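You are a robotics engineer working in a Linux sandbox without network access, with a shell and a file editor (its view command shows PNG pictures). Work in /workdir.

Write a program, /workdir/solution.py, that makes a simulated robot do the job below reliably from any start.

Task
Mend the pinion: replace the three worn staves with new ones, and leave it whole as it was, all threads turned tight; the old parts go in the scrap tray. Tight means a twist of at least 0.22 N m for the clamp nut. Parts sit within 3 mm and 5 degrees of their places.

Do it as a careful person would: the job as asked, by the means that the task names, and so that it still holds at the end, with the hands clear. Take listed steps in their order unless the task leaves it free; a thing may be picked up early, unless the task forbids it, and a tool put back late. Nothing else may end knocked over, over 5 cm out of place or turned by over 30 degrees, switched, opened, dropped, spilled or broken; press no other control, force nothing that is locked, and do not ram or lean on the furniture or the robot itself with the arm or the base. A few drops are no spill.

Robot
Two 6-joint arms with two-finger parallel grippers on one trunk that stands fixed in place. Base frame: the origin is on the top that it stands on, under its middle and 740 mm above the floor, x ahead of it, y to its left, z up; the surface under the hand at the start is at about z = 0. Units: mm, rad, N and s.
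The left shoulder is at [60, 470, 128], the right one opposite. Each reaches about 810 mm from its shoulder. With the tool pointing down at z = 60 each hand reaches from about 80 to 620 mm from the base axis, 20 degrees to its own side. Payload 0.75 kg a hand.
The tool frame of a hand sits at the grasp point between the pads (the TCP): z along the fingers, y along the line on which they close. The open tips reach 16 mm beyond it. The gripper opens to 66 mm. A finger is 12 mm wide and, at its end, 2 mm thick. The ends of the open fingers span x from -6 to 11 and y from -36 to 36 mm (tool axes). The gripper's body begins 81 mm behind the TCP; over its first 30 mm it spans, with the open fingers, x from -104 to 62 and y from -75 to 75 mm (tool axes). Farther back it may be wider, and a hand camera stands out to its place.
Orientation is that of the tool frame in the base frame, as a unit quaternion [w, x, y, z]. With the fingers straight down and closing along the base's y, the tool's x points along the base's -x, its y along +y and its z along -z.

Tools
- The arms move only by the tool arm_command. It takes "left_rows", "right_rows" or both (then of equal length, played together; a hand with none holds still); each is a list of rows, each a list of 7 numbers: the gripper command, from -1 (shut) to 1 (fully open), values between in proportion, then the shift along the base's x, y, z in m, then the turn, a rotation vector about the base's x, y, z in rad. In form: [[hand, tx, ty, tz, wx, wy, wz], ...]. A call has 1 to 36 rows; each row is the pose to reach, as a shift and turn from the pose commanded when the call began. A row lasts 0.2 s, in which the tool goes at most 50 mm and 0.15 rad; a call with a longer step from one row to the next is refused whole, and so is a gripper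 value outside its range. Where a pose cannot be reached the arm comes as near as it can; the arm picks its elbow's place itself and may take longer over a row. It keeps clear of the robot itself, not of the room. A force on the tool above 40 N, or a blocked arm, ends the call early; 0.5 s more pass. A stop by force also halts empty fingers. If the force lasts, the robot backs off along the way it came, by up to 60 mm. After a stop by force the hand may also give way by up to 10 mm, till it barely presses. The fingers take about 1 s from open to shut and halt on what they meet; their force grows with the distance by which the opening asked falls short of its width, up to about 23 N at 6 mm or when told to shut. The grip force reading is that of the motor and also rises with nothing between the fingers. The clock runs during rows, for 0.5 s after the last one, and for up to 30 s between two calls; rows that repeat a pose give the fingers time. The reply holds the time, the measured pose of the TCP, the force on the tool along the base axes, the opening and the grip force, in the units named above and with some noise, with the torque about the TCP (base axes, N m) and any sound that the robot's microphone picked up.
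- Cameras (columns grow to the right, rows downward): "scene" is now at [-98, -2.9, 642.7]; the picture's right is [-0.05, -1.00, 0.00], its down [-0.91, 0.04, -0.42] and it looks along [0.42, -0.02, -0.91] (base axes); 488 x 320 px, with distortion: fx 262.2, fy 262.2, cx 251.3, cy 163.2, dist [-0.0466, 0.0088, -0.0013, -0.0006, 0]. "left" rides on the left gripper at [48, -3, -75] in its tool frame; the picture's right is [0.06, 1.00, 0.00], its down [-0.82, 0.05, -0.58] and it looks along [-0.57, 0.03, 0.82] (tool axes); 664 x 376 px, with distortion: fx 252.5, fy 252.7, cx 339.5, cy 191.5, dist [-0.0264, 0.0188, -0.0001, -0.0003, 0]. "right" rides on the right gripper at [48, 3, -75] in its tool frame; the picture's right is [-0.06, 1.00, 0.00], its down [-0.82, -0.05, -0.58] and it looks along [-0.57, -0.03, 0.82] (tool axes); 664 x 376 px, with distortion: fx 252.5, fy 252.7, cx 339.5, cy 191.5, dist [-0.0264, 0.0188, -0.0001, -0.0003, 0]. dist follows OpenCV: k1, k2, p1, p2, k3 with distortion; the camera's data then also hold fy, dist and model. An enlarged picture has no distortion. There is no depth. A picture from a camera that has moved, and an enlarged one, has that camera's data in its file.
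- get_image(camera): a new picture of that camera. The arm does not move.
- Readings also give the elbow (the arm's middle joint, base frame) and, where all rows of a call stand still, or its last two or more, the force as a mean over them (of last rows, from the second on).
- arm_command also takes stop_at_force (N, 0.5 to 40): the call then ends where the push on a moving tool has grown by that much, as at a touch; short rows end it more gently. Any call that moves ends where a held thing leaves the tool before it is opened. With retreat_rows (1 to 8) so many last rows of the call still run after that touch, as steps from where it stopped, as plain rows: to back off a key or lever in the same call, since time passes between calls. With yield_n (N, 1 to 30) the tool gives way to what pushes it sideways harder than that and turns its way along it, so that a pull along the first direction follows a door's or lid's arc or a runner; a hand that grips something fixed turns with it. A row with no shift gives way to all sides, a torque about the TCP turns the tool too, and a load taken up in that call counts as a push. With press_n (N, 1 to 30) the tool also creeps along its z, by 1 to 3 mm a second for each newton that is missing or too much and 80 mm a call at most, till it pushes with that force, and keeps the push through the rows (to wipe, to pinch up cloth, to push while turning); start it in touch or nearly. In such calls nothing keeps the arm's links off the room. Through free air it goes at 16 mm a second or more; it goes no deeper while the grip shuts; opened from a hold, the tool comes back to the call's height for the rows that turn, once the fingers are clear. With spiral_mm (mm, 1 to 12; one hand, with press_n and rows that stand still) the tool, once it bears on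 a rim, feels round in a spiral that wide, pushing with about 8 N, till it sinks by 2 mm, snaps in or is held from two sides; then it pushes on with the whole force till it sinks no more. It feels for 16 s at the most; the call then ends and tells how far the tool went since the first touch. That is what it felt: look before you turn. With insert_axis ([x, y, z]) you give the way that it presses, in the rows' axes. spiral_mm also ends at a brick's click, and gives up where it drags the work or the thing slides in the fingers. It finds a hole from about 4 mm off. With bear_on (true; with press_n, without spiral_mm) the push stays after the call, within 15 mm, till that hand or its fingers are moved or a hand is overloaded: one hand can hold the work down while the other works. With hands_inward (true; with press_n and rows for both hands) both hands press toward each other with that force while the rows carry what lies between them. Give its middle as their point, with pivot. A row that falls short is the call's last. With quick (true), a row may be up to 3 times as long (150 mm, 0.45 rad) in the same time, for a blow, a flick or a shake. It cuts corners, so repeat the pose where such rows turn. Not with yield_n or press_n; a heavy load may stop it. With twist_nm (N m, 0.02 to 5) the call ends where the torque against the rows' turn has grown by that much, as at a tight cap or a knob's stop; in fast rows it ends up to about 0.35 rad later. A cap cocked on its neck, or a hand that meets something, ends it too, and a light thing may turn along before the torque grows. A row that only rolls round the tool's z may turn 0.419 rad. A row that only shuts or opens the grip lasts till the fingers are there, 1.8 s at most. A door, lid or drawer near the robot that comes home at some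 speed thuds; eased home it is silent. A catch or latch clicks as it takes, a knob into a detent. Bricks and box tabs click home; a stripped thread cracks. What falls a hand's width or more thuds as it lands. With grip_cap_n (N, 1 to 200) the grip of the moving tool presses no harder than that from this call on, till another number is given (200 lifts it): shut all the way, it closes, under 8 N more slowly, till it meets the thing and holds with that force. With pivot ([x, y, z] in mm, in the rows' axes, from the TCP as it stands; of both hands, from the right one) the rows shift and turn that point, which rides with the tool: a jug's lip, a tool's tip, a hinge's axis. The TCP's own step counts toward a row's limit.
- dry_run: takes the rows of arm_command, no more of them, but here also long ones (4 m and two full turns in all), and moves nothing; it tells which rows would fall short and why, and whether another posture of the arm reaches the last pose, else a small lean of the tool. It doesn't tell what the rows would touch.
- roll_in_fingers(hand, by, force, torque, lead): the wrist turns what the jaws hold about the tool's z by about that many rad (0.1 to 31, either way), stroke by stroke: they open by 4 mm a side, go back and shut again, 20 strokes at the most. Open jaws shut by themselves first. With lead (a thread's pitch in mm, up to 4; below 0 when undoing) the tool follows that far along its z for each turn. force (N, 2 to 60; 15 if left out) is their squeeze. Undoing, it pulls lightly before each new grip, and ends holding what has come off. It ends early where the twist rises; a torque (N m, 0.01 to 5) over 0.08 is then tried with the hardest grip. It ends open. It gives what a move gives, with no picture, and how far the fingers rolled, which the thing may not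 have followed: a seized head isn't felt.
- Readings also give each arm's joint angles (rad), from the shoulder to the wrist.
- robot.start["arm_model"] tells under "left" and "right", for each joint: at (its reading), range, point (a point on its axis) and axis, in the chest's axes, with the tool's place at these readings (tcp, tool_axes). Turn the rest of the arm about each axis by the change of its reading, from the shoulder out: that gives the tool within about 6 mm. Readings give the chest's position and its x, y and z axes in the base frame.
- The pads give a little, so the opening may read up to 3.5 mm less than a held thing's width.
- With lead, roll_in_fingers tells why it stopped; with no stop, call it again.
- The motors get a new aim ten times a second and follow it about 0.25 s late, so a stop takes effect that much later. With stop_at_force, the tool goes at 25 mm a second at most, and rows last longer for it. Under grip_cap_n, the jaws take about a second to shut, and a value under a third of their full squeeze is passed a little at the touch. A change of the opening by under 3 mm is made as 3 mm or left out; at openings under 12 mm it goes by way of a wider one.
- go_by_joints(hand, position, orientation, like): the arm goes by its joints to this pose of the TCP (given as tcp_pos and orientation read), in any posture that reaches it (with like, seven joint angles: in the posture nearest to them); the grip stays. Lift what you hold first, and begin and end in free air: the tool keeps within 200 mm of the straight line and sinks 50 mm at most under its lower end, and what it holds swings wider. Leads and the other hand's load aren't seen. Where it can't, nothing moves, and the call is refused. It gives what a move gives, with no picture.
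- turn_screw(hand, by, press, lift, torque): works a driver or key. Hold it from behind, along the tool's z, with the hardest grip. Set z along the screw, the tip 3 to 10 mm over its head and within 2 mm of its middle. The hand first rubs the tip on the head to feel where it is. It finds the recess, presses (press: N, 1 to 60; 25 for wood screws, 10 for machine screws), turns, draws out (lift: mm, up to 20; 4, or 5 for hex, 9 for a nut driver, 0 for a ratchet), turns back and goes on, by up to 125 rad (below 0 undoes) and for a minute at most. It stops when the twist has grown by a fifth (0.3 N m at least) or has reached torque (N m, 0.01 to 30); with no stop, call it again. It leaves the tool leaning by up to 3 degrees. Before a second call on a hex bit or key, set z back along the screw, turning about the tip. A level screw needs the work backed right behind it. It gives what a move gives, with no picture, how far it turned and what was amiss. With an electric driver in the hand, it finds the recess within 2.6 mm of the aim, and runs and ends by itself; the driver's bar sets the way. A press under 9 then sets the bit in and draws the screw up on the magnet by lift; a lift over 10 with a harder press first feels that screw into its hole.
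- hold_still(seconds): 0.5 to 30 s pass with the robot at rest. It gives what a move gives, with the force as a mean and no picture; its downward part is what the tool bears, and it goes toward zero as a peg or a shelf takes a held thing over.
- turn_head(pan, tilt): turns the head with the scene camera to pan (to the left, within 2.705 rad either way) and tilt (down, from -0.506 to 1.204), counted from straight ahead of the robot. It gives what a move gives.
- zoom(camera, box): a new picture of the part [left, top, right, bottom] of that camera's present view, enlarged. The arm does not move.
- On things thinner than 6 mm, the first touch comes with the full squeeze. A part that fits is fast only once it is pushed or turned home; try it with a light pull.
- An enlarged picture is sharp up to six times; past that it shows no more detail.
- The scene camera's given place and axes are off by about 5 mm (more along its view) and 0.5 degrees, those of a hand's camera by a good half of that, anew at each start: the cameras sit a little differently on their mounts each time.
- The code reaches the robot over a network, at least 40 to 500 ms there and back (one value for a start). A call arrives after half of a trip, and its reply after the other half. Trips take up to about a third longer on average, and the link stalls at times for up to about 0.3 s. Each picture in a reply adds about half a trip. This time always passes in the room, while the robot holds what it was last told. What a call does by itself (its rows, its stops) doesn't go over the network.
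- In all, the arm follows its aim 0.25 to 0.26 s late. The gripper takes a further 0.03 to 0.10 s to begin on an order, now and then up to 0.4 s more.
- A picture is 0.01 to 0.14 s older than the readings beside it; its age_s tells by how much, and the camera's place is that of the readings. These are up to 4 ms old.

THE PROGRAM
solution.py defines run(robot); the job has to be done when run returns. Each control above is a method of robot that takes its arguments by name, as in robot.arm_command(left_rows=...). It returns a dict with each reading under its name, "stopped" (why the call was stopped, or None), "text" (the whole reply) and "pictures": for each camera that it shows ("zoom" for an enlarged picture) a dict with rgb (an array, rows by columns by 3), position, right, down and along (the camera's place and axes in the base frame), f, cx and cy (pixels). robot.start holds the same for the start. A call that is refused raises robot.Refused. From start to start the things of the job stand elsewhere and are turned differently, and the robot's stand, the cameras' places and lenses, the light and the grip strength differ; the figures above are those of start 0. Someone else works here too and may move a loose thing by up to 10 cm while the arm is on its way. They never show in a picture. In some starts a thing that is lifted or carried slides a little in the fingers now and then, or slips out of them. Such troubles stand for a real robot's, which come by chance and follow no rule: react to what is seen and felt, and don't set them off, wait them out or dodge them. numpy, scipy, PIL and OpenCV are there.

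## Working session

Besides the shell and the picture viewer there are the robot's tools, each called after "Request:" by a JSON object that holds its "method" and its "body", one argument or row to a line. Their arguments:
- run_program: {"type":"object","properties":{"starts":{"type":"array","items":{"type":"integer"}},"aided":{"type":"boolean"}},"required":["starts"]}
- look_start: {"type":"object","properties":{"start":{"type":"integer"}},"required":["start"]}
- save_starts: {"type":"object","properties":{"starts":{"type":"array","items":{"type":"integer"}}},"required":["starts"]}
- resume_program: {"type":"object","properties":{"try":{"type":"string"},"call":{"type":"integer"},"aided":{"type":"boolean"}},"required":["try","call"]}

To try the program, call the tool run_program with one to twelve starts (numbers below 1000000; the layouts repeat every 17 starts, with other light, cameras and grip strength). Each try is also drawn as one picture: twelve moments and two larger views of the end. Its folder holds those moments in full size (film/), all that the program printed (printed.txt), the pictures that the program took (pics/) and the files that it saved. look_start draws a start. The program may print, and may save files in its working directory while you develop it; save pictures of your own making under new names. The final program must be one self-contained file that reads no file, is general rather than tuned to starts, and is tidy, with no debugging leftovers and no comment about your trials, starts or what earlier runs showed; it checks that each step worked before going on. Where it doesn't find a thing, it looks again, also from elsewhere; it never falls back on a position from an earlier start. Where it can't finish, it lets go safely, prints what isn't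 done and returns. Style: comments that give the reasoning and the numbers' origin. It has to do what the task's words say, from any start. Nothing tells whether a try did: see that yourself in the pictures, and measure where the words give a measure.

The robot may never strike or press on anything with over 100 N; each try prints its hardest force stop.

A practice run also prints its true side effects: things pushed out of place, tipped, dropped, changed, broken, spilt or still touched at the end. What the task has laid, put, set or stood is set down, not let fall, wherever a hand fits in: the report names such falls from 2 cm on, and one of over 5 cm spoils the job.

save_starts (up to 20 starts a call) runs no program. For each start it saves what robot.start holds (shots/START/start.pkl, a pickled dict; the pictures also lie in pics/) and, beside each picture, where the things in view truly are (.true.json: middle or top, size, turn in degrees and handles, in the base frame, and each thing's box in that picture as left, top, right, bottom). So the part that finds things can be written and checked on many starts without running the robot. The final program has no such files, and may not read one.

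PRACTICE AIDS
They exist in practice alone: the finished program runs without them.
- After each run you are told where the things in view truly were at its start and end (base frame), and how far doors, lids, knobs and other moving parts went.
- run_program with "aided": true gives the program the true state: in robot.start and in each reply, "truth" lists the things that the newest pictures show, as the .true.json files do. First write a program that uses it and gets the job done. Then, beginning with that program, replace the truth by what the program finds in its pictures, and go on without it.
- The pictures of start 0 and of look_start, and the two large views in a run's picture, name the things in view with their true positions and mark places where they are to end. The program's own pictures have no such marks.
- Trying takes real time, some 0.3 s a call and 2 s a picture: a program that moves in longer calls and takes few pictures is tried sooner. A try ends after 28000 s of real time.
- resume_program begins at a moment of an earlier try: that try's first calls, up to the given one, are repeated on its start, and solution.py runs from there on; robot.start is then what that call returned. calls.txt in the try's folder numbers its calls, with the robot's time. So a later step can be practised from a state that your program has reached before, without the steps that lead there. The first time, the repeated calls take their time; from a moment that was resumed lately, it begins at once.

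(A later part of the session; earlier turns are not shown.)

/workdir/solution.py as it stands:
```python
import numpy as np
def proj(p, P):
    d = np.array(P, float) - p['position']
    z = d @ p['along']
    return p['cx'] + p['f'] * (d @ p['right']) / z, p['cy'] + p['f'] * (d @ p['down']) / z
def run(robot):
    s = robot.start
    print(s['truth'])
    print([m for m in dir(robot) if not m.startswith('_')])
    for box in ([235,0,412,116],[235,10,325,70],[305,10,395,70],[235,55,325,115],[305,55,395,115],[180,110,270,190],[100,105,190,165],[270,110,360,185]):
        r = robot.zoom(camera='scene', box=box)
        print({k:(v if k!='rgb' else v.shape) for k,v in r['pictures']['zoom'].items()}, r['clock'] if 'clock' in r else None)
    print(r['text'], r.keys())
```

```bash
cd /workdir; ls -R runs/003_start0 | head -50; cat runs/003_start0/calls.txt; cat > mont.py <<'EOF'
import sys
from PIL import Image
def mont(files, out, cols=3, scale=1.0):
    ims=[Image.open(f).convert('RGB') for f in files]
    if scale!=1: ims=[i.resize((int(i.width*scale),int(i.height*scale)),Image.LANCZOS) for i in ims]
    W=max(i.width for i in ims);H=max(i.height for i in ims)
    rows=(len(ims)+cols-1)//cols
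    M=Image.new('RGB',(W*min(cols,len(ims)),H*rows))
    for k,i in enumerate(ims): M.paste(i,((k%cols)*W,(k//cols)*H))
    M.save(out)
if __name__=='__main__':
    mont(sys.argv[4:],sys.argv[1],int(sys.argv[2]),float(sys.argv[3]))
EOF
python3 mont.py pics/m.png 3 1.2 runs/003_start0/pics/*zoom*.png
```

```text
runs/003_start0:
calls.txt
film
film.png
pics
printed.txt
solution.py

runs/003_start0/film:
00_0s.png
01_0s.png
02_0s.png
03_0s.png
04_0s.png
05_0s.png
06_2s.png
07_2s.png
08_2s.png
09_2s.png
10_2s.png
11_2s.png

runs/003_start0/pics:
000_left.json
000_left.png
000_right.json
000_right.png
000_scene.json
000_scene.png
001_zoom.json
001_zoom.png
002_zoom.json
002_zoom.png
003_zoom.json
003_zoom.png
004_zoom.json
004_zoom.png
005_zoom.json
005_zoom.png
006_zoom.json
006_zoom.png
007_zoom.json
007_zoom.png
008_zoom.json
008_zoom.png
1 0.1 s zoom
2 0.3 s zoom
3 0.5 s zoom
4 0.7 s zoom
5 0.9 s zoom
6 1.1 s zoom
7 1.3 s zoom
8 1.5 s zoom
```

View /workdir/pics/m.png

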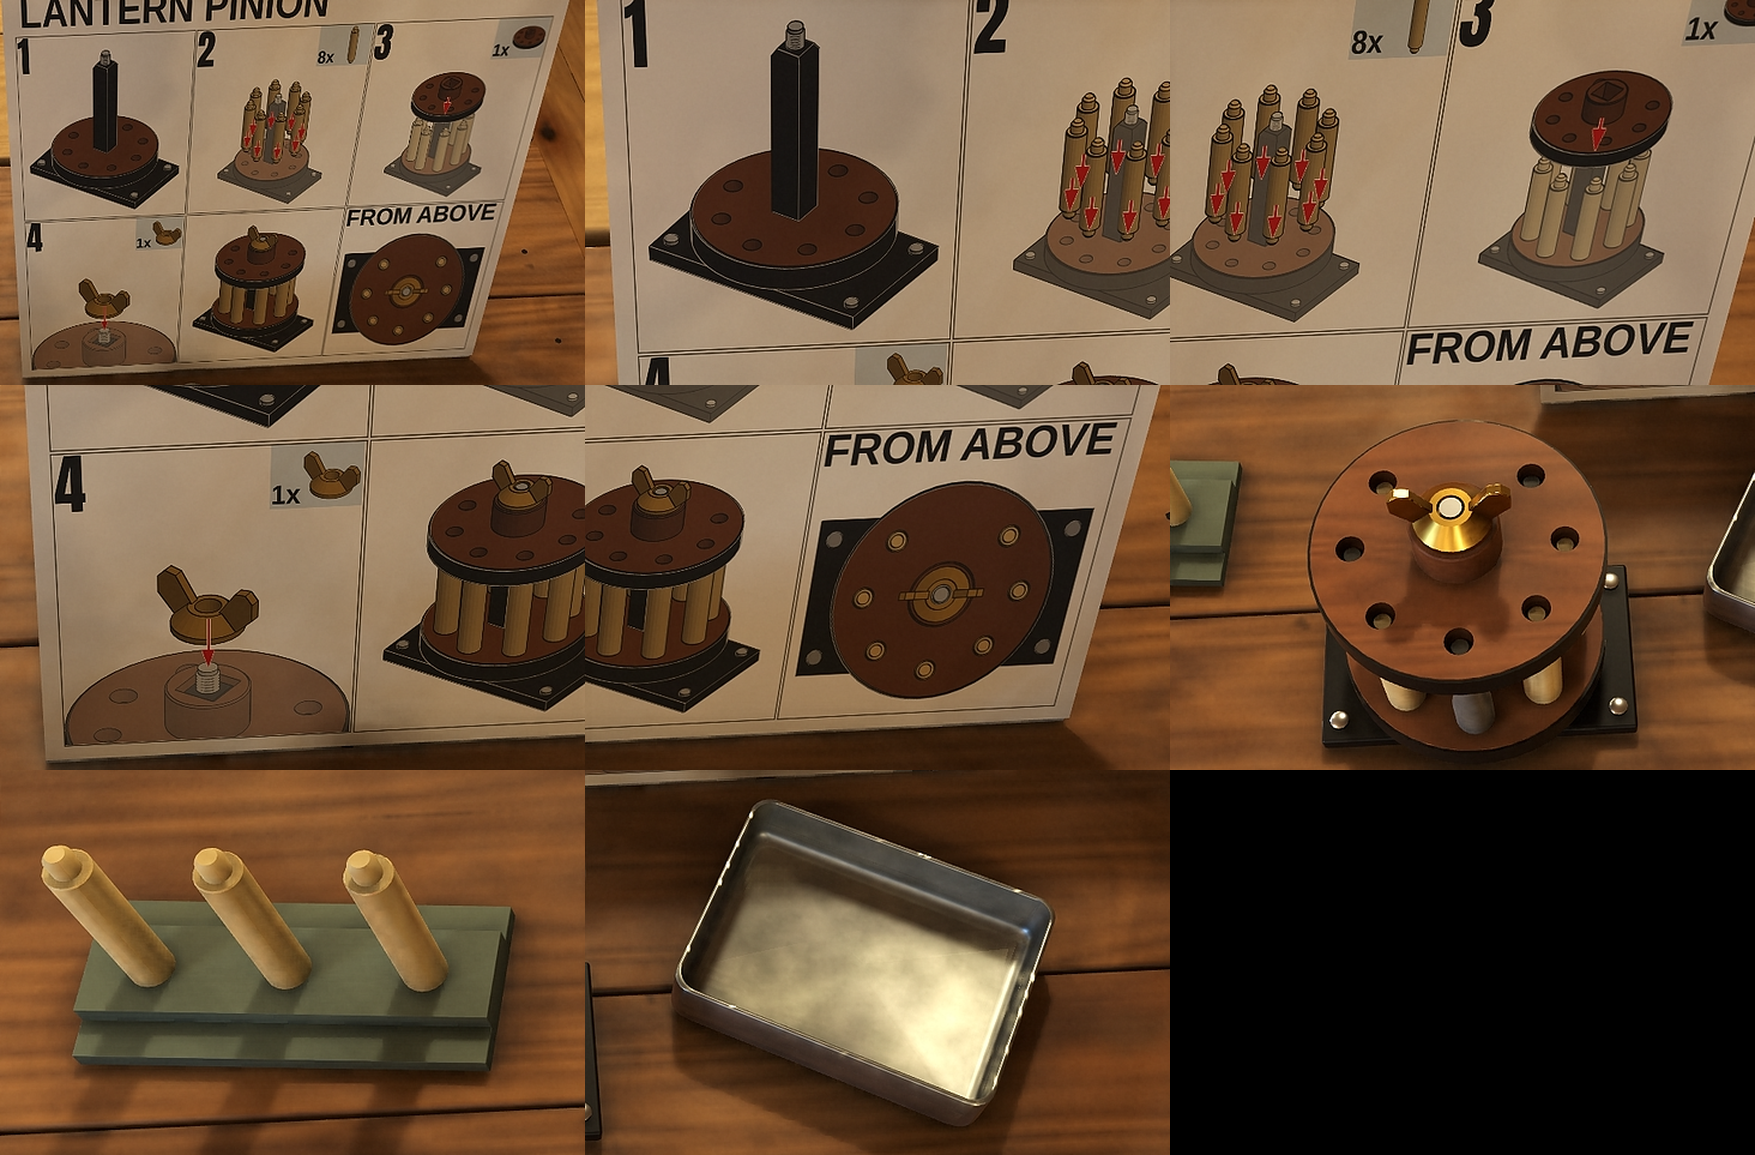

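View /workdir/runs/003_start0/film.png

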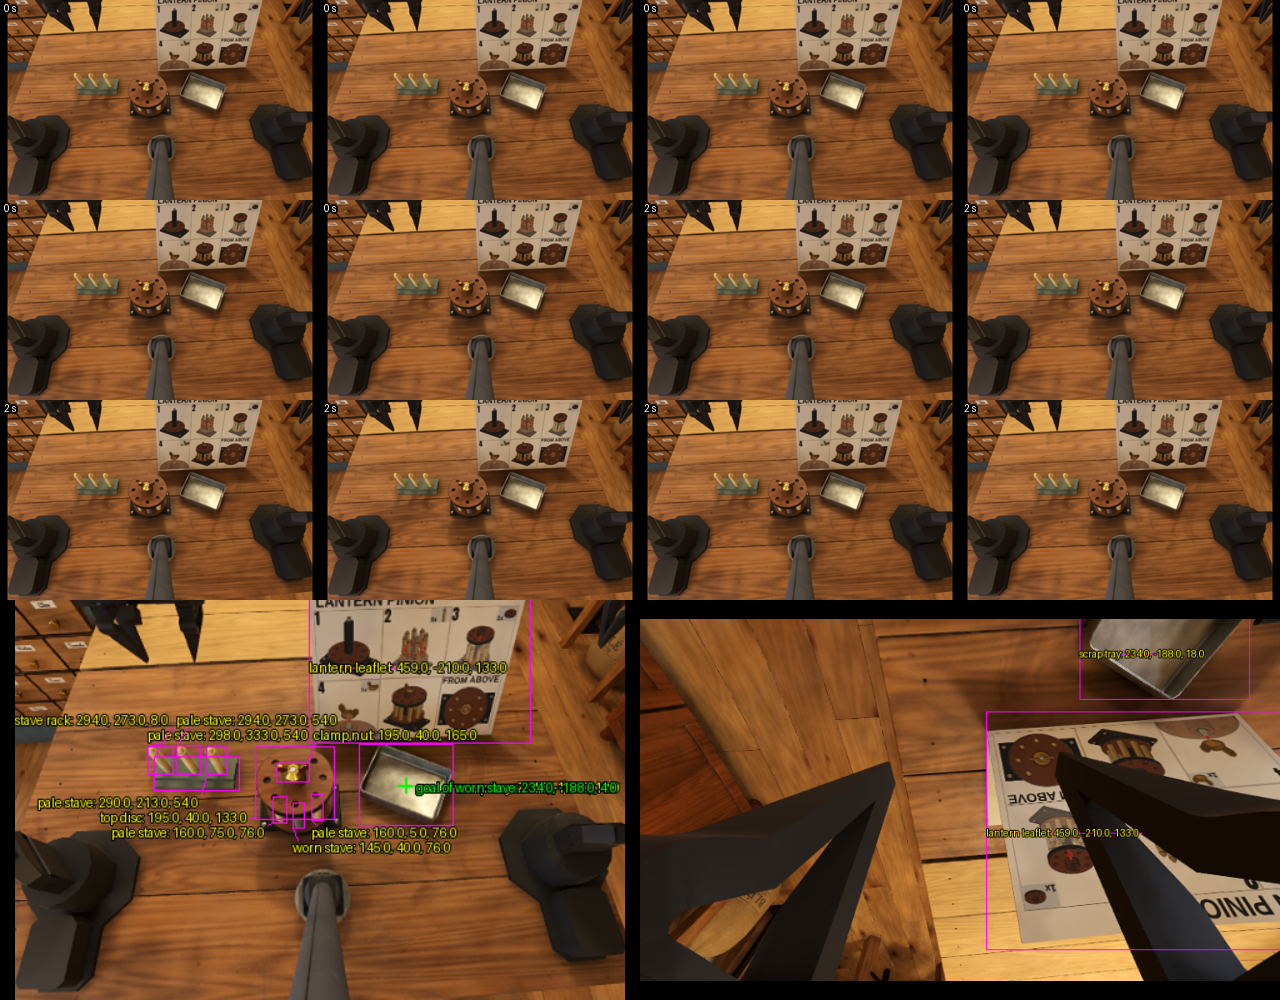

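```bash
cd /workdir; mkdir -p dev
cat > dev/lib0.py <<'EOF'
import numpy as np, pickle, time
from scipy.spatial.transform import Rotation as Rot
def q2R(q): return Rot.from_quat([q[1],q[2],q[3],q[0]]).as_matrix()
def rv(R): return Rot.from_matrix(R).as_rotvec()
def vR(v): return Rot.from_rotvec(v).as_matrix()
DOWN=np.diag([-1.,1,-1])
def toolR(yaw,tilt=0.):
    return vR([0,0,yaw])@vR([0,-tilt,0])@DOWN
LOG=[]
class Arm:
    def __init__(s,robot,side):
        s.r=robot;s.side=side;s.grip=1.;s.read(robot.start)
        s.cp=s.p.copy();s.cR=s.R.copy()
    def read(s,r):
        s.last=r
        s.p=np.array(r[s.side+'_tcp_pos']);s.R=q2R(r[s.side+'_orientation']);s.q=np.array(r[s.side+'_joint angles'])
        s.f=np.array(r[s.side+'_force']);s.w=r[s.side+'_width'];s.t=np.array(r[s.side+'_wrist_torque'])
    def rel(s,dp,dr=(0,0,0),step=30,astep=.12,hold=1,**k):
        dp=np.array(dp,float);dr=np.array(dr,float)
        n=int(max(1,np.ceil(np.linalg.norm(dp)/step),np.ceil(np.linalg.norm(dr)/astep)))
        rows=[[s.grip,*(dp*(i+1)/n/1000),*(dr*(i+1)/n)] for i in range(n)]
        rows+=[rows[-1]]*hold
        r=s.r.arm_command(**{s.side+'_rows':[[float(x) for x in w] for w in rows]},**k)
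        s.cp=s.cp+dp;s.cR=vR(dr)@s.cR
        s.read(r);return r
    def cmd(s,p,R,**k):
        return s.rel(np.array(p)-s.cp,rv(R@s.cR.T),**k)
    def go(s,p,R,n=2,**k):
        s.cmd(p,R,**k)
        for i in range(n): s.rel(np.array(p)-s.p,rv(R@s.R.T))
    def show(s,tag=''):
        print(tag,'cmd',s.cp.round(1),'p',s.p,'err',(s.p-s.cp).round(1),'rerr',np.degrees(rv(s.R@s.cR.T)).round(2),'q',s.q,'f',s.f,'t',s.t,'w',s.w,'clk',s.last['clock'],s.last['stopped'] or '')
def keep(tag,r,arm=None):
    d={k:v for k,v in r.items()};d['tag']=tag
    if arm is not None: d['arm']={k:v for k,v in arm.last.items() if k!='pictures'};d['cp']=arm.cp.copy();d['cR']=arm.cR.copy()
    LOG.append(d)
def dump(): pickle.dump(LOG,open('log.pkl','wb'))
def truth(r,name): return [t for t in r['truth'] if t['name']==name]
EOF
cat > dev/e1.py <<'EOF'
def run(robot):
    L=Arm(robot,'left')
    c=np.array(truth(robot.start,'top disc')[0]['centre']);c[2]=0
    t0=time.time()
    r=L.rel([0,0,0]);print(r['text'],r.keys(),list(r.get('pictures',{})),time.time()-t0);L.show('still')
    yaw=np.arctan2(c[1]-470,c[0]-60)
    u=np.array([np.cos(yaw),np.sin(yaw),0])
    R=toolR(yaw)
    L.cmd(c-40*u+[0,0,260],R);L.show('a')
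    r=robot.hold_still(seconds=2);L.read(r);L.show('hold');print(r['text'])
    t0=time.time()
    r=robot.get_image(camera='left');print(r['text'],r.keys(),time.time()-t0);keep('a',r,L)
    for ax in range(3):
        for sg in (1,-1):
            for i in range(6):
                d=np.zeros(3);d[ax]=sg*2;L.rel(d);L.show(f'ax{ax} {sg}')
    L.go(c-20*u+[0,0,215],R);L.show('b')
    keep('b',robot.get_image(camera='left'),L)
    keep('bz',robot.zoom(camera='left',box=[230,30,450,154]),L)
    keep('scene',robot.get_image(camera='scene'),L)
    L.go(c-130*u+[0,0,215],R);
    L.go(c-150*u+[0,0,130],R);L.show('c')
    keep('c',robot.get_image(camera='left'),L)
    keep('cz',robot.zoom(camera='left',box=[230,200,450,324]),L)
    dump()
EOF
cat dev/lib0.py dev/e1.py > solution.py
```

```text
(no output)
```

Request:
{"method": "run_program", "body": {
  "starts": [0],
  "aided": true
}}

```text
start 0: the program ran to its end; ended at 56 s after 54 calls; force stops 0; side effects: none; picture: runs/004_start0/film.png
truly, at the start (base frame, mm): pale stave middle [298.0, 333.0, 54.0], turned -94.0 degrees; pale stave middle [230.0, 75.0, 76.0], turned -90.0 degrees; pale stave middle [294.0, 273.0, 54.0], turned -94.0 degrees; pale stave middle [160.0, 75.0, 76.0], turned -90.0 degrees; pale stave middle [290.0, 213.0, 54.0], turned -94.0 degrees; pale stave middle [160.0, 5.0, 76.0], turned -90.0 degrees; top disc middle [195.0, 40.0, 133.0], turned -90.0 degrees; clamp nut middle [195.0, 40.0, 165.0], turned -90.0 degrees; worn stave middle [145.0, 40.0, 76.0], turned -90.0 degrees; scrap top [234.0, -188.0, 4.0], turned -118.0 degrees; stave rack middle [294.0, 273.0, 8.0], turned -94.0 degrees; lantern leaflet middle [459.0, -210.0, 133.0], turned -90.0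 degrees; scrap tray middle [234.0, -188.0, 18.0], turned -118.0 degrees
truly, at the end (base frame, mm): pale stave middle [298.0, 333.0, 54.0], turned -94.0 degrees; pale stave middle [245.0, 40.0, 76.0], turned -90.0 degrees; pale stave middle [230.0, 75.0, 76.0], turned -90.0 degrees; pale stave middle [294.0, 273.0, 54.0], turned -94.0 degrees; pale stave middle [160.0, 75.0, 76.0], turned -90.0 degrees; pale stave middle [290.0, 213.0, 54.0], turned -94.0 degrees; pale stave middle [160.0, 5.0, 76.0], turned -90.0 degrees; top disc middle [195.0, 40.0, 133.0], turned -90.0 degrees; clamp nut middle [195.0, 40.0, 165.0], turned -90.0 degrees; worn stave middle [195.0, 90.0, 76.0], turned -90.0 degrees; worn stave middle [145.0, 40.0, 76.0], turned -90.0 degrees; scrap top [234.0, -188.0, 4.0], turned -118.0 degrees; stave rack middle [294.0, 273.0, 8.0], turned -94.0 degrees; lantern leaflet middle [459.0, -210.0, 133.0], turned -90.0 degrees; scrap tray middle [234.0, -188.0, 18.0], turned -118.0 degrees
] w 66.0 clk 34.0 
ax2 1 cmd [183.   78.2 266. ] p [183.3  81.  265.2] err [ 0.3  2.8 -0.8] rerr [ 0.43  0.97 -0.02] q [ 1.257  0.19   0.     1.203  0.014  1.763 -0.009] f [-2.1  7.4 -4.3] t [-0.01  0.   -0.05] w 66.0 clk 35.1 
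ax2 1 cmd [183.   78.2 268. ] p [183.   81.5 266.6] err [-0.   3.3 -1.4] rerr [ 0.43  0.97 -0.02] q [ 1.258  0.19   0.     1.197  0.014  1.768 -0.009] f [-2.   7.1 -4.8] t [-0.09  0.01 -0.06] w 66.0 clk 36.1 
ax2 1 cmd [183.   78.2 270. ] p [183.1  81.3 269.1] err [ 0.1  3.1 -0.9] rerr [ 0.36  0.87 -0.18] q [ 1.258  0.192  0.     1.187  0.014  1.775 -0.009] f [-1.4  7.1 -3.4] t [-0.05  0.   -0.07] w 66.0 clk 37.2 
ax2 1 cmd [183.   78.2 272. ] p [183.   81.  270.6] err [-0.   2.8 -1.4] rerr [ 0.36  0.87 -0.18] q [ 1.258  0.194  0.     1.178  0.014  1.78  -0.009] f [-1.3  5.9 -4.9] t [-0.08  0.   -0.05] w 66.0 clk 38.2 
ax2 -1 cmd [183.   78.2 270. ] p [183.1  80.5 270.6] err [0.1 2.3 0.6] rerr [ 0.27  0.94 -0.18] q [ 1.258  0.194  0.     1.178  0.014  1.778 -0.009] f [-0.6  3.7 -0.9] t [ 0.07  0.05 -0.04] w 66.0 clk 39.3 
ax2 -1 cmd [183.   78.2 268. ] p [183.4  79.3 269.8] err [0.4 1.1 1.8] rerr [-0.05  0.89 -0.02] q [ 1.258  0.194  0.     1.18   0.014  1.772 -0.007] f [ 1.1 -1.6  4. ] t [ 0.06  0.03 -0.08] w 66.0 clk 40.3 
ax2 -1 cmd [183.   78.2 266. ] p [183.5  79.2 267.8] err [0.5 1.  1.8] rerr [-0.05  0.89 -0.02] q [ 1.258  0.194  0.     1.187  0.014  1.765 -0.007] f [ 0.9 -2.6  3. ] t [ 0.04  0.03 -0.05] w 66.0 clk 41.4 
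ax2 -1 cmd [183.   78.2 264. ] p [183.4  78.9 265.3] err [0.4 0.7 1.3] rerr [ 0.04  0.83 -0.02] q [ 1.258  0.194  0.     1.196  0.014  1.758 -0.007] f [ 1.6 -1.9  2.7] t [ 0.08  0.03 -0.05] w 66.0 clk 42.4 
ax2 -1 cmd [183.   78.2 262. ] p [183.4  78.8 261.8] err [ 0.4  0.6 -0.2] rerr [ 0.11  0.92 -0.02] q [ 1.258  0.194  0.     1.208  0.014  1.749 -0.007] f [ 1.2 -4.   2.3] t [ 0.03  0.03 -0.06] w 66.0 clk 43.4 
ax2 -1 cmd [183.   78.2 260. ] p [183.6  78.2 260.7] err [0.6 0.  0.7] rerr [ 0.04  0.83 -0.02] q [ 1.258  0.194  0.     1.211  0.014  1.744 -0.007] f [ 0.5 -2.7  3.1] t [ 0.08  0.02 -0.02] w 66.0 clk 44.5 
b cmd [188.8  56.8 211.9] p [188.5  59.7 214.7] err [-0.3  2.9  2.8] rerr [-0.63  0.89  0.34] q [1.265 0.243 0.    1.297 0.002 1.602 0.   ] f [ 0.4 -0.4  2.6] t [ 0.02  0.04 -0.09] w 66.0 clk 47.8 
c cmd [152.2 180.7 125.5] p [151.3 183.6 129.4] err [-0.9  2.9  3.9] rerr [-0.47  0.91 -0.3 ] q [ 1.262 -0.133  0.     2.058  0.     1.216 -0.012] f [0.2 0.7 1.2] t [-0.05  0.04 -0.05] w 66.0 clk 55.7
```

```bash
cd /workdir; ls runs/004_start0 runs/004_start0/pics | head -40; head -c 7500 runs/004_start0/printed.txt | cut -c1-220
```

```text
runs/004_start0:
calls.txt
film
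film.png
log.pkl
pics
printed.txt
solution.py

runs/004_start0/pics:
000_left.json
000_left.png
000_right.json
000_right.png
000_scene.json
000_scene.png
005_left.json
005_left.png
052_left.json
052_left.png
053_zoom.json
053_zoom.png
054_scene.json
054_scene.png
062_left.json
062_left.png
063_zoom.json
063_zoom.png
clock: 1.0
left_tcp_pos: [297.9, 192.1, 325.6]
left_orientation: [-0.005, 0.001, 1.0, 0.006]
left_force: [2.5, -1.7, 2.2]
left_mean force: [1.82, -2.33, 1.85]
left_wrist_torque: [0.03, 0.07, -0.03]
left_width: 66.0
left_gripper_force: 0.0
left_joint angles: [0.862, 0.096, 0.0, 1.119, 0.0, 1.943, 0.86]
left_elbow: [116.9, 403.0, 420.9]
right_tcp_pos: [300.8, -469.5, 324.1]
right_orientation: [-0.007, -0.001, 1.0, -0.001]
right_force: [0.3, -0.3, 0.4]
right_mean force: [0.31, 0.16, 0.58]
right_wrist_torque: [0.05, 0.02, 0.03]
right_width: 66.0
right_gripper_force: 0.1
right_joint angles: [0.003, -0.332, 0.0, 1.588, -0.002, 1.901, 0.0]
right_elbow: [18.1, -470.0, 430.9]
left joints allow a turn about the tool's z of: [3.84, -2.094]
chest position: [0.1, 0.1, 127.7]
chest axes: [[1.0, 0.0, 0.0], [0.0, 1.0, 0.0], [0.0, 0.0, 1.0]]
head pan, tilt: [-0.047, 1.136] dict_keys(['stopped', 'text', 'clock', 'left_tcp_pos', 'left_orientation', 'left_force', 'left_mean force', 'left_wrist_torque', 'left_width', 'left_gripper_force', 'left_joint angles', 'l
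still cmd [297.5 192.5 325.6] p [297.9 192.1 325.6] err [ 0.4 -0.4  0. ] rerr [-0.23 -0.11  0.  ] q [0.862 0.096 0.    1.119 0.    1.943 0.86 ] f [ 2.5 -1.7  2.2] t [ 0.03  0.07 -0.03] w 66.0 clk 1.0 
a cmd [183.   78.2 260. ] p [182.8  81.1 258.6] err [-0.2  2.9 -1.4] rerr [0.33 1.04 0.48] q [1.258 0.187 0.    1.229 0.016 1.738 0.002] f [-1.6  6.5 -4.5] t [-0.08  0.04  0.06] w 66.0 clk 4.0 
hold cmd [183.   78.2 260. ] p [182.8  80.8 258.9] err [-0.2  2.6 -1.1] rerr [0.33 1.03 0.39] q [1.258 0.187 0.    1.227 0.016 1.74  0.   ] f [-3.3  6.7 -3.5] t [-0.08  0.03  0.05] w 66.0 clk 6.7 
clock: 6.7
left_tcp_pos: [182.8, 80.8, 258.9]
left_orientation: [-0.009, 0.589, 0.808, -0.003]
left_force: [-3.3, 6.7, -3.5]
left_mean force: [-1.89, 6.43, -3.84]
left_wrist_torque: [-0.08, 0.03, 0.05]
left_width: 66.0
left_gripper_force: 0.0
left_joint angles: [1.258, 0.187, 0.0, 1.227, 0.016, 1.74, 0.0]
left_elbow: [94.9, 361.2, 411.9]
right_tcp_pos: [300.8, -469.6, 324.1]
right_orientation: [-0.007, -0.001, 1.0, -0.001]
right_force: [0.3, -0.9, -0.3]
right_mean force: [0.37, 0.03, 0.67]
right_wrist_torque: [-0.02, 0.03, 0.0]
right_width: 66.0
right_gripper_force: 0.1
right_joint angles: [0.003, -0.332, 0.0, 1.588, -0.002, 1.901, 0.0]
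right_elbow: [18.1, -470.0, 430.9]
chest position: [0.1, 0.1, 127.7]
chest axes: [[1.0, 0.0, 0.0], [0.0, 1.0, 0.0], [0.0, 0.0, 1.0]]
head pan, tilt: [-0.047, 1.136]
taken dict_keys(['stopped', 'text', 'taken', 'truth', 'pictures']) 0.970264196395874
ax0 1 cmd [185.   78.2 260. ] p [182.7  80.1 259.3] err [-2.3  1.9 -0.7] rerr [0.33 1.04 0.23] q [ 1.258  0.188  0.     1.223  0.016  1.742 -0.003] f [-2.1  7.4 -4.2] t [-0.06  0.03  0.06] w 66.0 clk 7.9 
ax0 1 cmd [187.   78.2 260. ] p [182.9  79.9 259.1] err [-4.1  1.7 -0.9] rerr [ 0.4   1.13 -0.18] q [ 1.258  0.19   0.     1.223  0.016  1.742 -0.009] f [-2.9  6.1 -3.4] t [0.03 0.04 0.07] w 66.0 clk 9.0 
ax0 1 cmd [189.   78.2 260. ] p [185.4  79.7 259.7] err [-3.6  1.5 -0.3] rerr [ 0.33  1.03 -0.18] q [ 1.253  0.194  0.     1.216  0.016  1.744 -0.014] f [-3.5  6.9 -4.1] t [-0.12 -0.01  0.1 ] w 66.0 clk 10.0 
ax0 1 cmd [191.   78.2 260. ] p [187.5  79.8 259.4] err [-3.5  1.6 -0.6] rerr [ 0.33  1.03 -0.18] q [ 1.248  0.195  0.     1.215  0.016  1.744 -0.019] f [-2.4  7.  -4.5] t [-0.06  0.01  0.04] w 66.0 clk 11.1 
ax0 1 cmd [193.   78.2 260. ] p [189.   80.3 259.5] err [-4.   2.1 -0.5] rerr [ 0.33  1.03 -0.18] q [ 1.244  0.195  0.     1.213  0.016  1.745 -0.023] f [-2.9  6.1 -3.9] t [0.   0.05 0.05] w 66.0 clk 12.1 
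ax0 1 cmd [195.   78.2 260. ] p [191.6  80.1 260. ] err [-3.4  1.9  0. ] rerr [ 0.33  1.03 -0.02] q [ 1.237  0.201  0.     1.206  0.016  1.747 -0.028] f [-2.4  7.4 -3.6] t [-0.09  0.    0.05] w 66.0 clk 13.2 
ax0 -1 cmd [193.   78.2 260. ] p [191.6  79.9 260.1] err [-1.4  1.7  0.1] rerr [ 0.33  1.03 -0.02] q [ 1.237  0.201  0.     1.206  0.016  1.747 -0.028] f [-0.4  2.2 -0.9] t [ 0.06  0.07 -0.03] w 66.0 clk 14.2 
ax0 -1 cmd [191.   78.2 260. ] p [191.6  79.8 260.1] err [0.6 1.6 0.1] rerr [ 0.33  1.03 -0.02] q [ 1.239  0.201  0.     1.204  0.016  1.747 -0.028] f [-1.1  2.1  0.1] t [ 0.03  0.07 -0.05] w 66.0 clk 15.2 
ax0 -1 cmd [189.   78.2 260. ] p [190.   78.8 259.7] err [ 1.   0.6 -0.3] rerr [ 0.17  1.01 -0.02] q [ 1.243  0.201  0.     1.206  0.016  1.745 -0.023] f [ 2.2 -4.4  3.5] t [ 0.09  0.04 -0.07] w 66.0 clk 16.3 
ax0 -1 cmd [187.   78.2 260. ] p [187.7  78.2 259.1] err [ 0.7  0.  -0.9] rerr [ 0.17  1.01 -0.02] q [ 1.248  0.201  0.     1.208  0.016  1.744 -0.017] f [ 2.5 -3.8  3.6] t [ 0.03  0.05 -0.09] w 66.0 clk 17.3 
ax0 -1 cmd [185.   78.2 260. ] p [185.8  78.3 257.8] err [ 0.8  0.1 -2.2] rerr [ 0.4   1.13 -0.02] q [ 1.253  0.201  0.     1.211  0.016  1.744 -0.012] f [ 3.3 -5.9  3.3] t [ 0.06  0.04 -0.05] w 66.0 clk 18.4 
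ax0 -1 cmd [183.   78.2 260. ] p [184.2  77.8 256.9] err [ 1.2 -0.4 -3.1] rerr [ 0.65  1.08 -0.02] q [ 1.257  0.201  0.     1.215  0.014  1.742 -0.009] f [ 2.2 -6.8  2.7] t [ 0.04  0.09 -0.05] w 66.0 clk 19.4 
ax1 1 cmd [183.   80.2 260. ] p [183.7  78.7 255.4] err [ 0.7 -1.5 -4.6] rerr [ 0.81  1.11 -0.02] q [ 1.257  0.199  0.     1.222  0.014  1.74  -0.009] f [ 2.9 -7.7  3.5] t [ 0.05  0.06 -0.03] w 66.0 clk 20.5 
ax1 1 cmd [183.   82.2 260. ] p [183.1  80.7 254.7] err [ 0.1 -1.5 -5.3] rerr [ 0.97  1.13 -0.02] q [ 1.258  0.192  0.     1.236  0.014  1.737 -0.009] f [ 2.6 -7.3  3.2] t [ 0.07  0.06 -0.02] w 66.0 clk 21.5 
ax1 1 cmd [183.   84.2 260. ] p [182.4  82.3 255.1] err [-0.6 -1.9 -4.9] rerr [ 0.81  1.11 -0.02] q [ 1.258  0.185  0.     1.243  0.014  1.735 -0.009] f [ 1.5 -7.5  3.2] t [0.06 0.07 0.03] w 66.0 clk 22.6 
ax1 1 cmd [183.   86.2 260. ] p [181.9  83.9 255.5] err [-1.1 -2.3 -4.5] rerr [ 0.81  1.11 -0.02] q [ 1.258  0.178  0.     1.251  0.014  1.733 -0.009] f [ 2.2 -7.4  2.9] t [0.05 0.07 0.02] w 66.0 clk 23.6 
ax1 1 cmd [183.   88.2 260. ] p [181.1  86.3 254.9] err [-1.9 -1.9 -5.1] rerr [ 0.81  1.11 -0.02] q [ 1.258  0.168  0.     1.265  0.014  1.728 -0.009] f [ 1.1 -7.7  3.8] t [0.08 0.07 0.05] w 66.0 clk 24.6 
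ax1 1 cmd [183.   90.2 260. ] p [180.9  87.9 255.6] err [-2.1 -2.3 -4.4] rerr [ 0.81  1.11 -0.18] q [ 1.257  0.162  0.     1.271  0.014  1.728 -0.01 ] f [ 2.7 -8.3  2.6] t [0.09 0.02 0.05] w 66.0 clk 25.7 
ax1 -1 cmd [183.   88.2 260. ] p [181.   88.  255.7] err [-2.  -0.2 -4.3] rerr [ 0.81  1.11 -0.18] q [ 1.257  0.162  0.     1.272  0.014  1.728 -0.01 ] f [-0.5 -1.  -0.9] t [-0.03  0.02  0.02] w 66.0 clk 26.7 
ax1 -1 cmd [183.   86.2 260. ] p [181.1  88.  256.7] err [-1.9  1.8 -3.3] rerr [ 0.65  1.08 -0.18] q [ 1.257  0.162  0.     1.269  0.014  1.73  -0.01 ] f [-2.4  3.8 -3.9] t [-0.1   0.01  0.01] w 66.0 clk 27.8 
ax1 -1 cmd [183.   84.2 260. ] p [181.5  87.1 259.1] err [-1.5  2.9 -0.9] rerr [ 0.36  0.87 -0.18] q [ 1.257  0.164  0.     1.258  0.014  1.731 -0.01 ] f [-2.9  6.5 -3.9] t [-0.08 -0.02 -0.06] w 66.0 clk 28.8 
ax1 -1 cmd [183.   82.2 260. ] p [182.1  84.8 259.7] err [-0.9  2.6 -0.3] rerr [ 0.36  0.87 -0.18] q [ 1.257  0.171  0.     1.244  0.014  1.737 -0.01 ] f [-1.5  5.7 -3.8] t [-0.06  0.01 -0.04] w 66.0 clk 29.9 
ax1 -1 cmd [183.   80.2 260. ] p [182.9  83.  25
```

```bash
cd /workdir; P=runs/004_start0/pics; python3 mont.py pics/m.png 2 1.0 $P/005_left.png $P/052_left.png $P/053_zoom.png $P/054_scene.png $P/062_left.png $P/063_zoom.png; tail -n +50 runs/004_start0/calls.txt
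```

```text
50 53.6 s arm_command
51 54.7 s arm_command
52 55.7 s arm_command
53 55.9 s get_image
54 56.1 s zoom
```

View /workdir/pics/m.png

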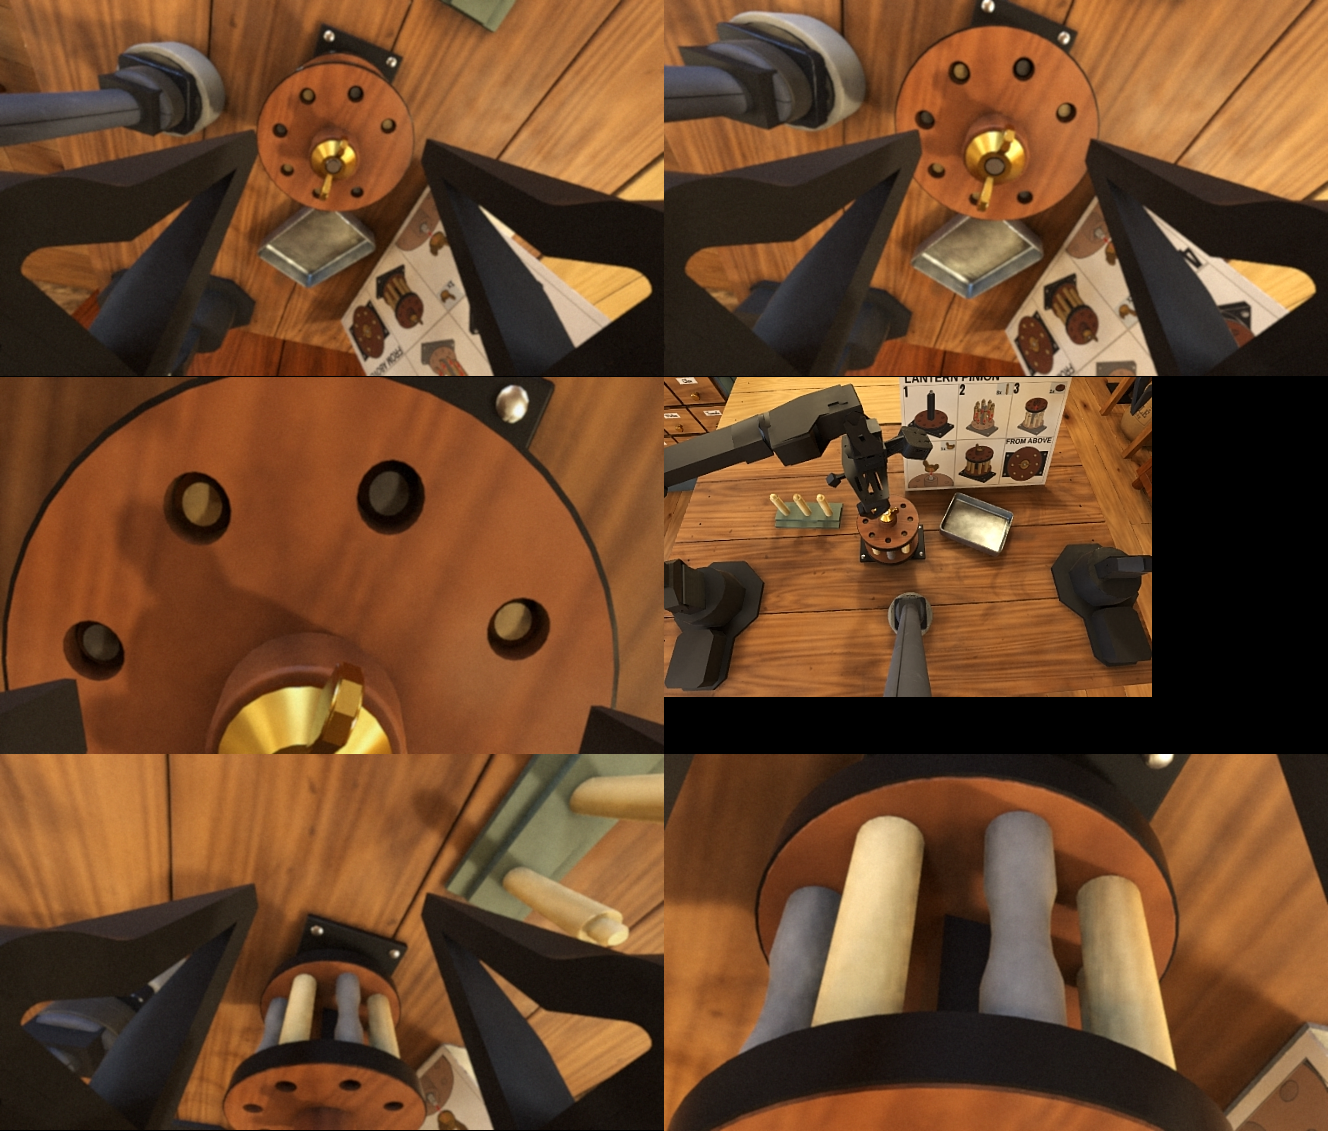

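```bash
cd /workdir; cat > dev/vis0.py <<'EOF'
import numpy as np, cv2, pickle
from scipy.spatial.transform import Rotation as Rot
from scipy.optimize import least_squares
from scipy.ndimage import map_coordinates, gaussian_filter
def q2R(q): return Rot.from_quat([q[1],q[2],q[3],q[0]]).as_matrix()
def rv(R): return Rot.from_matrix(R).as_rotvec()
def vR(v): return Rot.from_rotvec(v).as_matrix()
class Cam:
    def __init__(s,p):
        s.rgb=p['rgb'];s.c=np.array(p['position'],float)
        R=np.array([p['right'],p['down'],p['along']],float).T
        u,_,vt=np.linalg.svd(R);s.R=u@vt
        s.f=np.array([p['f'],p.get('fy',p['f'])]);s.pp=np.array([p['cx'],p['cy']]);s.d=np.array(p.get('dist',np.zeros(5)),float)
    def moved(s,x):
        import copy
        o=copy.copy(s);o.c=s.c+x[:3];o.R=vR(x[3:6])@s.R;return o
    def proj(s,P):
        X=(np.asarray(P,float)-s.c)@s.R
        x=X[...,0]/X[...,2];y=X[...,1]/X[...,2];r=x*x+y*y;k1,k2,p1,p2,k3=s.d
        g=1+k1*r+k2*r*r+k3*r**3
        return np.stack([x*g+2*p1*x*y+p2*(r+2*x*x),y*g+p1*(r+2*y*y)+2*p2*x*y],-1)*s.f+s.pp
    def ray(s,uv):
        uv=np.asarray(uv,float).reshape(-1,1,2)
        K=np.array([[s.f[0],0,s.pp[0]],[0,s.f[1],s.pp[1]],[0,0,1]])
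        n=cv2.undistortPoints(uv,K,s.d).reshape(-1,2)
        return np.c_[n,np.ones(len(n))]@s.R.T
    def plane(s,uv,z):
        d=s.ray(uv);return s.c+d*((z-s.c[2])/d[:,2])[:,None]
def circle(c,r,n=48,a0=0,a1=2*np.pi):
    a=np.linspace(a0,a1,n,endpoint=False)
    o=np.c_[np.cos(a),np.sin(a),0*a]
    return np.array(c)+r*o,o
def draw(cam,pts,scale=1,col=(0,255,0),img=None):
    if img is None: img=cv2.resize(cam.rgb,None,fx=scale,fy=scale,interpolation=cv2.INTER_CUBIC)
    for u in cam.proj(pts):
        if np.all(np.abs(u)<5000): cv2.circle(img,(int(((u[0]+.5)*scale-.5)*16),int(((u[1]+.5)*scale-.5)*16)),12,col,-1,cv2.LINE_AA,4)
    return img
def save(img,f): cv2.imwrite(f,img[...,::-1])
EOF
cat > dev/a1.py <<'EOF'
import sys; sys.path.insert(0,'dev')
from vis0 import *
log=pickle.load(open('runs/004_start0/log.pkl','rb'))
C=np.array([195,40,0.])
def hole(k,z): a=np.radians(45*k); return C+[50*np.cos(a),50*np.sin(a),z]
obs={'a':{1:(388,126),2:(356,93.5),3:(307.5,95.5),4:(280,130),5:(287,170),7:(357,191)},
 'b':{1:(402,112),2:(360,68),3:(295.5,72),4:(261,119),5:(272,170),7:(361,197)}}
for d in log:
    if d['tag'] not in obs: continue
    cam=Cam(d['pictures']['left']);o=obs[d['tag']]
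    P=np.array([hole(k,129) for k in o]);U=np.array(list(o.values()))
    r=least_squares(lambda x:(cam.moved(x).proj(P)-U).ravel(),np.zeros(6))
    print(d['tag'],r.x[:3].round(1),np.degrees(r.x[3:]).round(2),np.abs(r.fun).max())
    c2=cam.moved(r.x);p=np.array(d['arm']['left_tcp_pos'])
    print(' tcp err',(c2.c+vR(r.x[3:])@(p-cam.c)-p).round(1))
    print([ (t['name'],t.get('box')) for t in d['truth']])
EOF
python3 dev/a1.py
```

```text
a [1.3 3.1 2.6] [ 1.16 -0.09 -1.27] 0.43806275025367825
 tcp err [0.4 4.4 1.7]
[('pale stave', None), ('pale stave', None), ('pale stave', None), ('pale stave', None), ('pale stave', None), ('pale stave', None), ('pale stave', None), ('top disc', None), ('clamp nut', None), ('worn stave', None), ('worn stave', None), ('worn stave', None), ('scrap', None), ('stave rack', None), ('scrap tray', None), ('lantern leaflet', None)]
b [5.4 1.4 2.7] [ 1.64  1.08 -1.32] 0.23480678877876926
 tcp err [3.  3.2 1.1]
[('pale stave', None), ('pale stave', None), ('pale stave', None), ('pale stave', None), ('pale stave', None), ('pale stave', None), ('pale stave', None), ('top disc', None), ('clamp nut', None), ('worn stave', None), ('worn stave', None), ('worn stave', None), ('scrap', None), ('stave rack', None), ('scrap tray', None), ('lantern leaflet', None)]
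```

```bash
cd /workdir; cat > dev/e2.py <<'EOF'
def run(robot):
    A={s:Arm(robot,s) for s in ('left','right')}
    c=np.array(truth(robot.start,'top disc')[0]['centre']);c[2]=0
    keep('start',robot.start)
    sh={'left':np.array([60,470,0.]),'right':np.array([60,-470,0.])}
    def park(s):
        a=A[s];sg=1 if s=='left' else -1
        a.cmd([300,sg*400,330],toolR(np.arctan2(-sg*70,240)))
    park('left');park('right')
    r=robot.get_image(camera='scene');keep('scene',r)
    p=r['pictures']['scene'];d=c+[0,0,100]-p['position'];z=d@p['along'];u=p['cx']+p['f']*(d@p['right'])/z;v=p['cy']+p['f']*(d@p['down'])/z
    keep('scenez',robot.zoom(camera='scene',box=[int(u-64),int(v-42),int(u+64),int(v+42)]))
    for s,a in A.items():
        yaw=np.arctan2(*(c-sh[s])[1::-1]);u=np.array([np.cos(yaw),np.sin(yaw),0]);w=np.array([-u[1],u[0],0])
        for i,(du,dw,z,roll,tilt) in enumerate([(-40,0,240,0,0),(-20,0,215,0,0),(-60,0,215,0,0),(-30,25,215,0,0),(-30,-25,215,0,0),(-30,0,215,0,0),
                (-30,0,215,1,0),(-30,0,215,2,0),(-30,0,215,2.8,0),(-30,0,215,1,0),(-30,0,215,-1,0),(-30,0,215,-2,0),(-30,0,215,-2.8,0),(-30,0,215,-1,0),(-30,0,215,0,0),(-80,0,215,0,.3),(-100,0,200,0,.5),(-40,0,215,0,0)]):
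            R=vR([0,0,roll])@toolR(yaw,tilt)
            if abs(roll)>2.5 or i in (9,13): a.cmd(a.cp,vR([0,0,np.sign(roll)*2])@toolR(yaw),hold=0)
            a.cmd(c+vR([0,0,roll])@(du*u+dw*w)+[0,0,z],R,hold=2);a.show(f'{s}{i}')
            keep(f'{s}{i}',robot.get_image(camera=s),a)
        keep(f'{s}z',robot.zoom(camera=s,box=[220,80,452,212]),a)
        for g in (0.,-.5,-1):
            a.grip=g;a.rel([0,0,0],hold=4);a.show(f'grip{g}')
            keep(f'{s}g{g}',robot.get_image(camera=s),a)
            keep(f'{s}gz{g}',robot.zoom(camera=s,box=[220,80,452,212]),a)
        a.grip=1;a.rel([0,0,60]);park(s)
    dump()
EOF
cat dev/lib0.py dev/e2.py > solution.py
```

```text
(no output)
```

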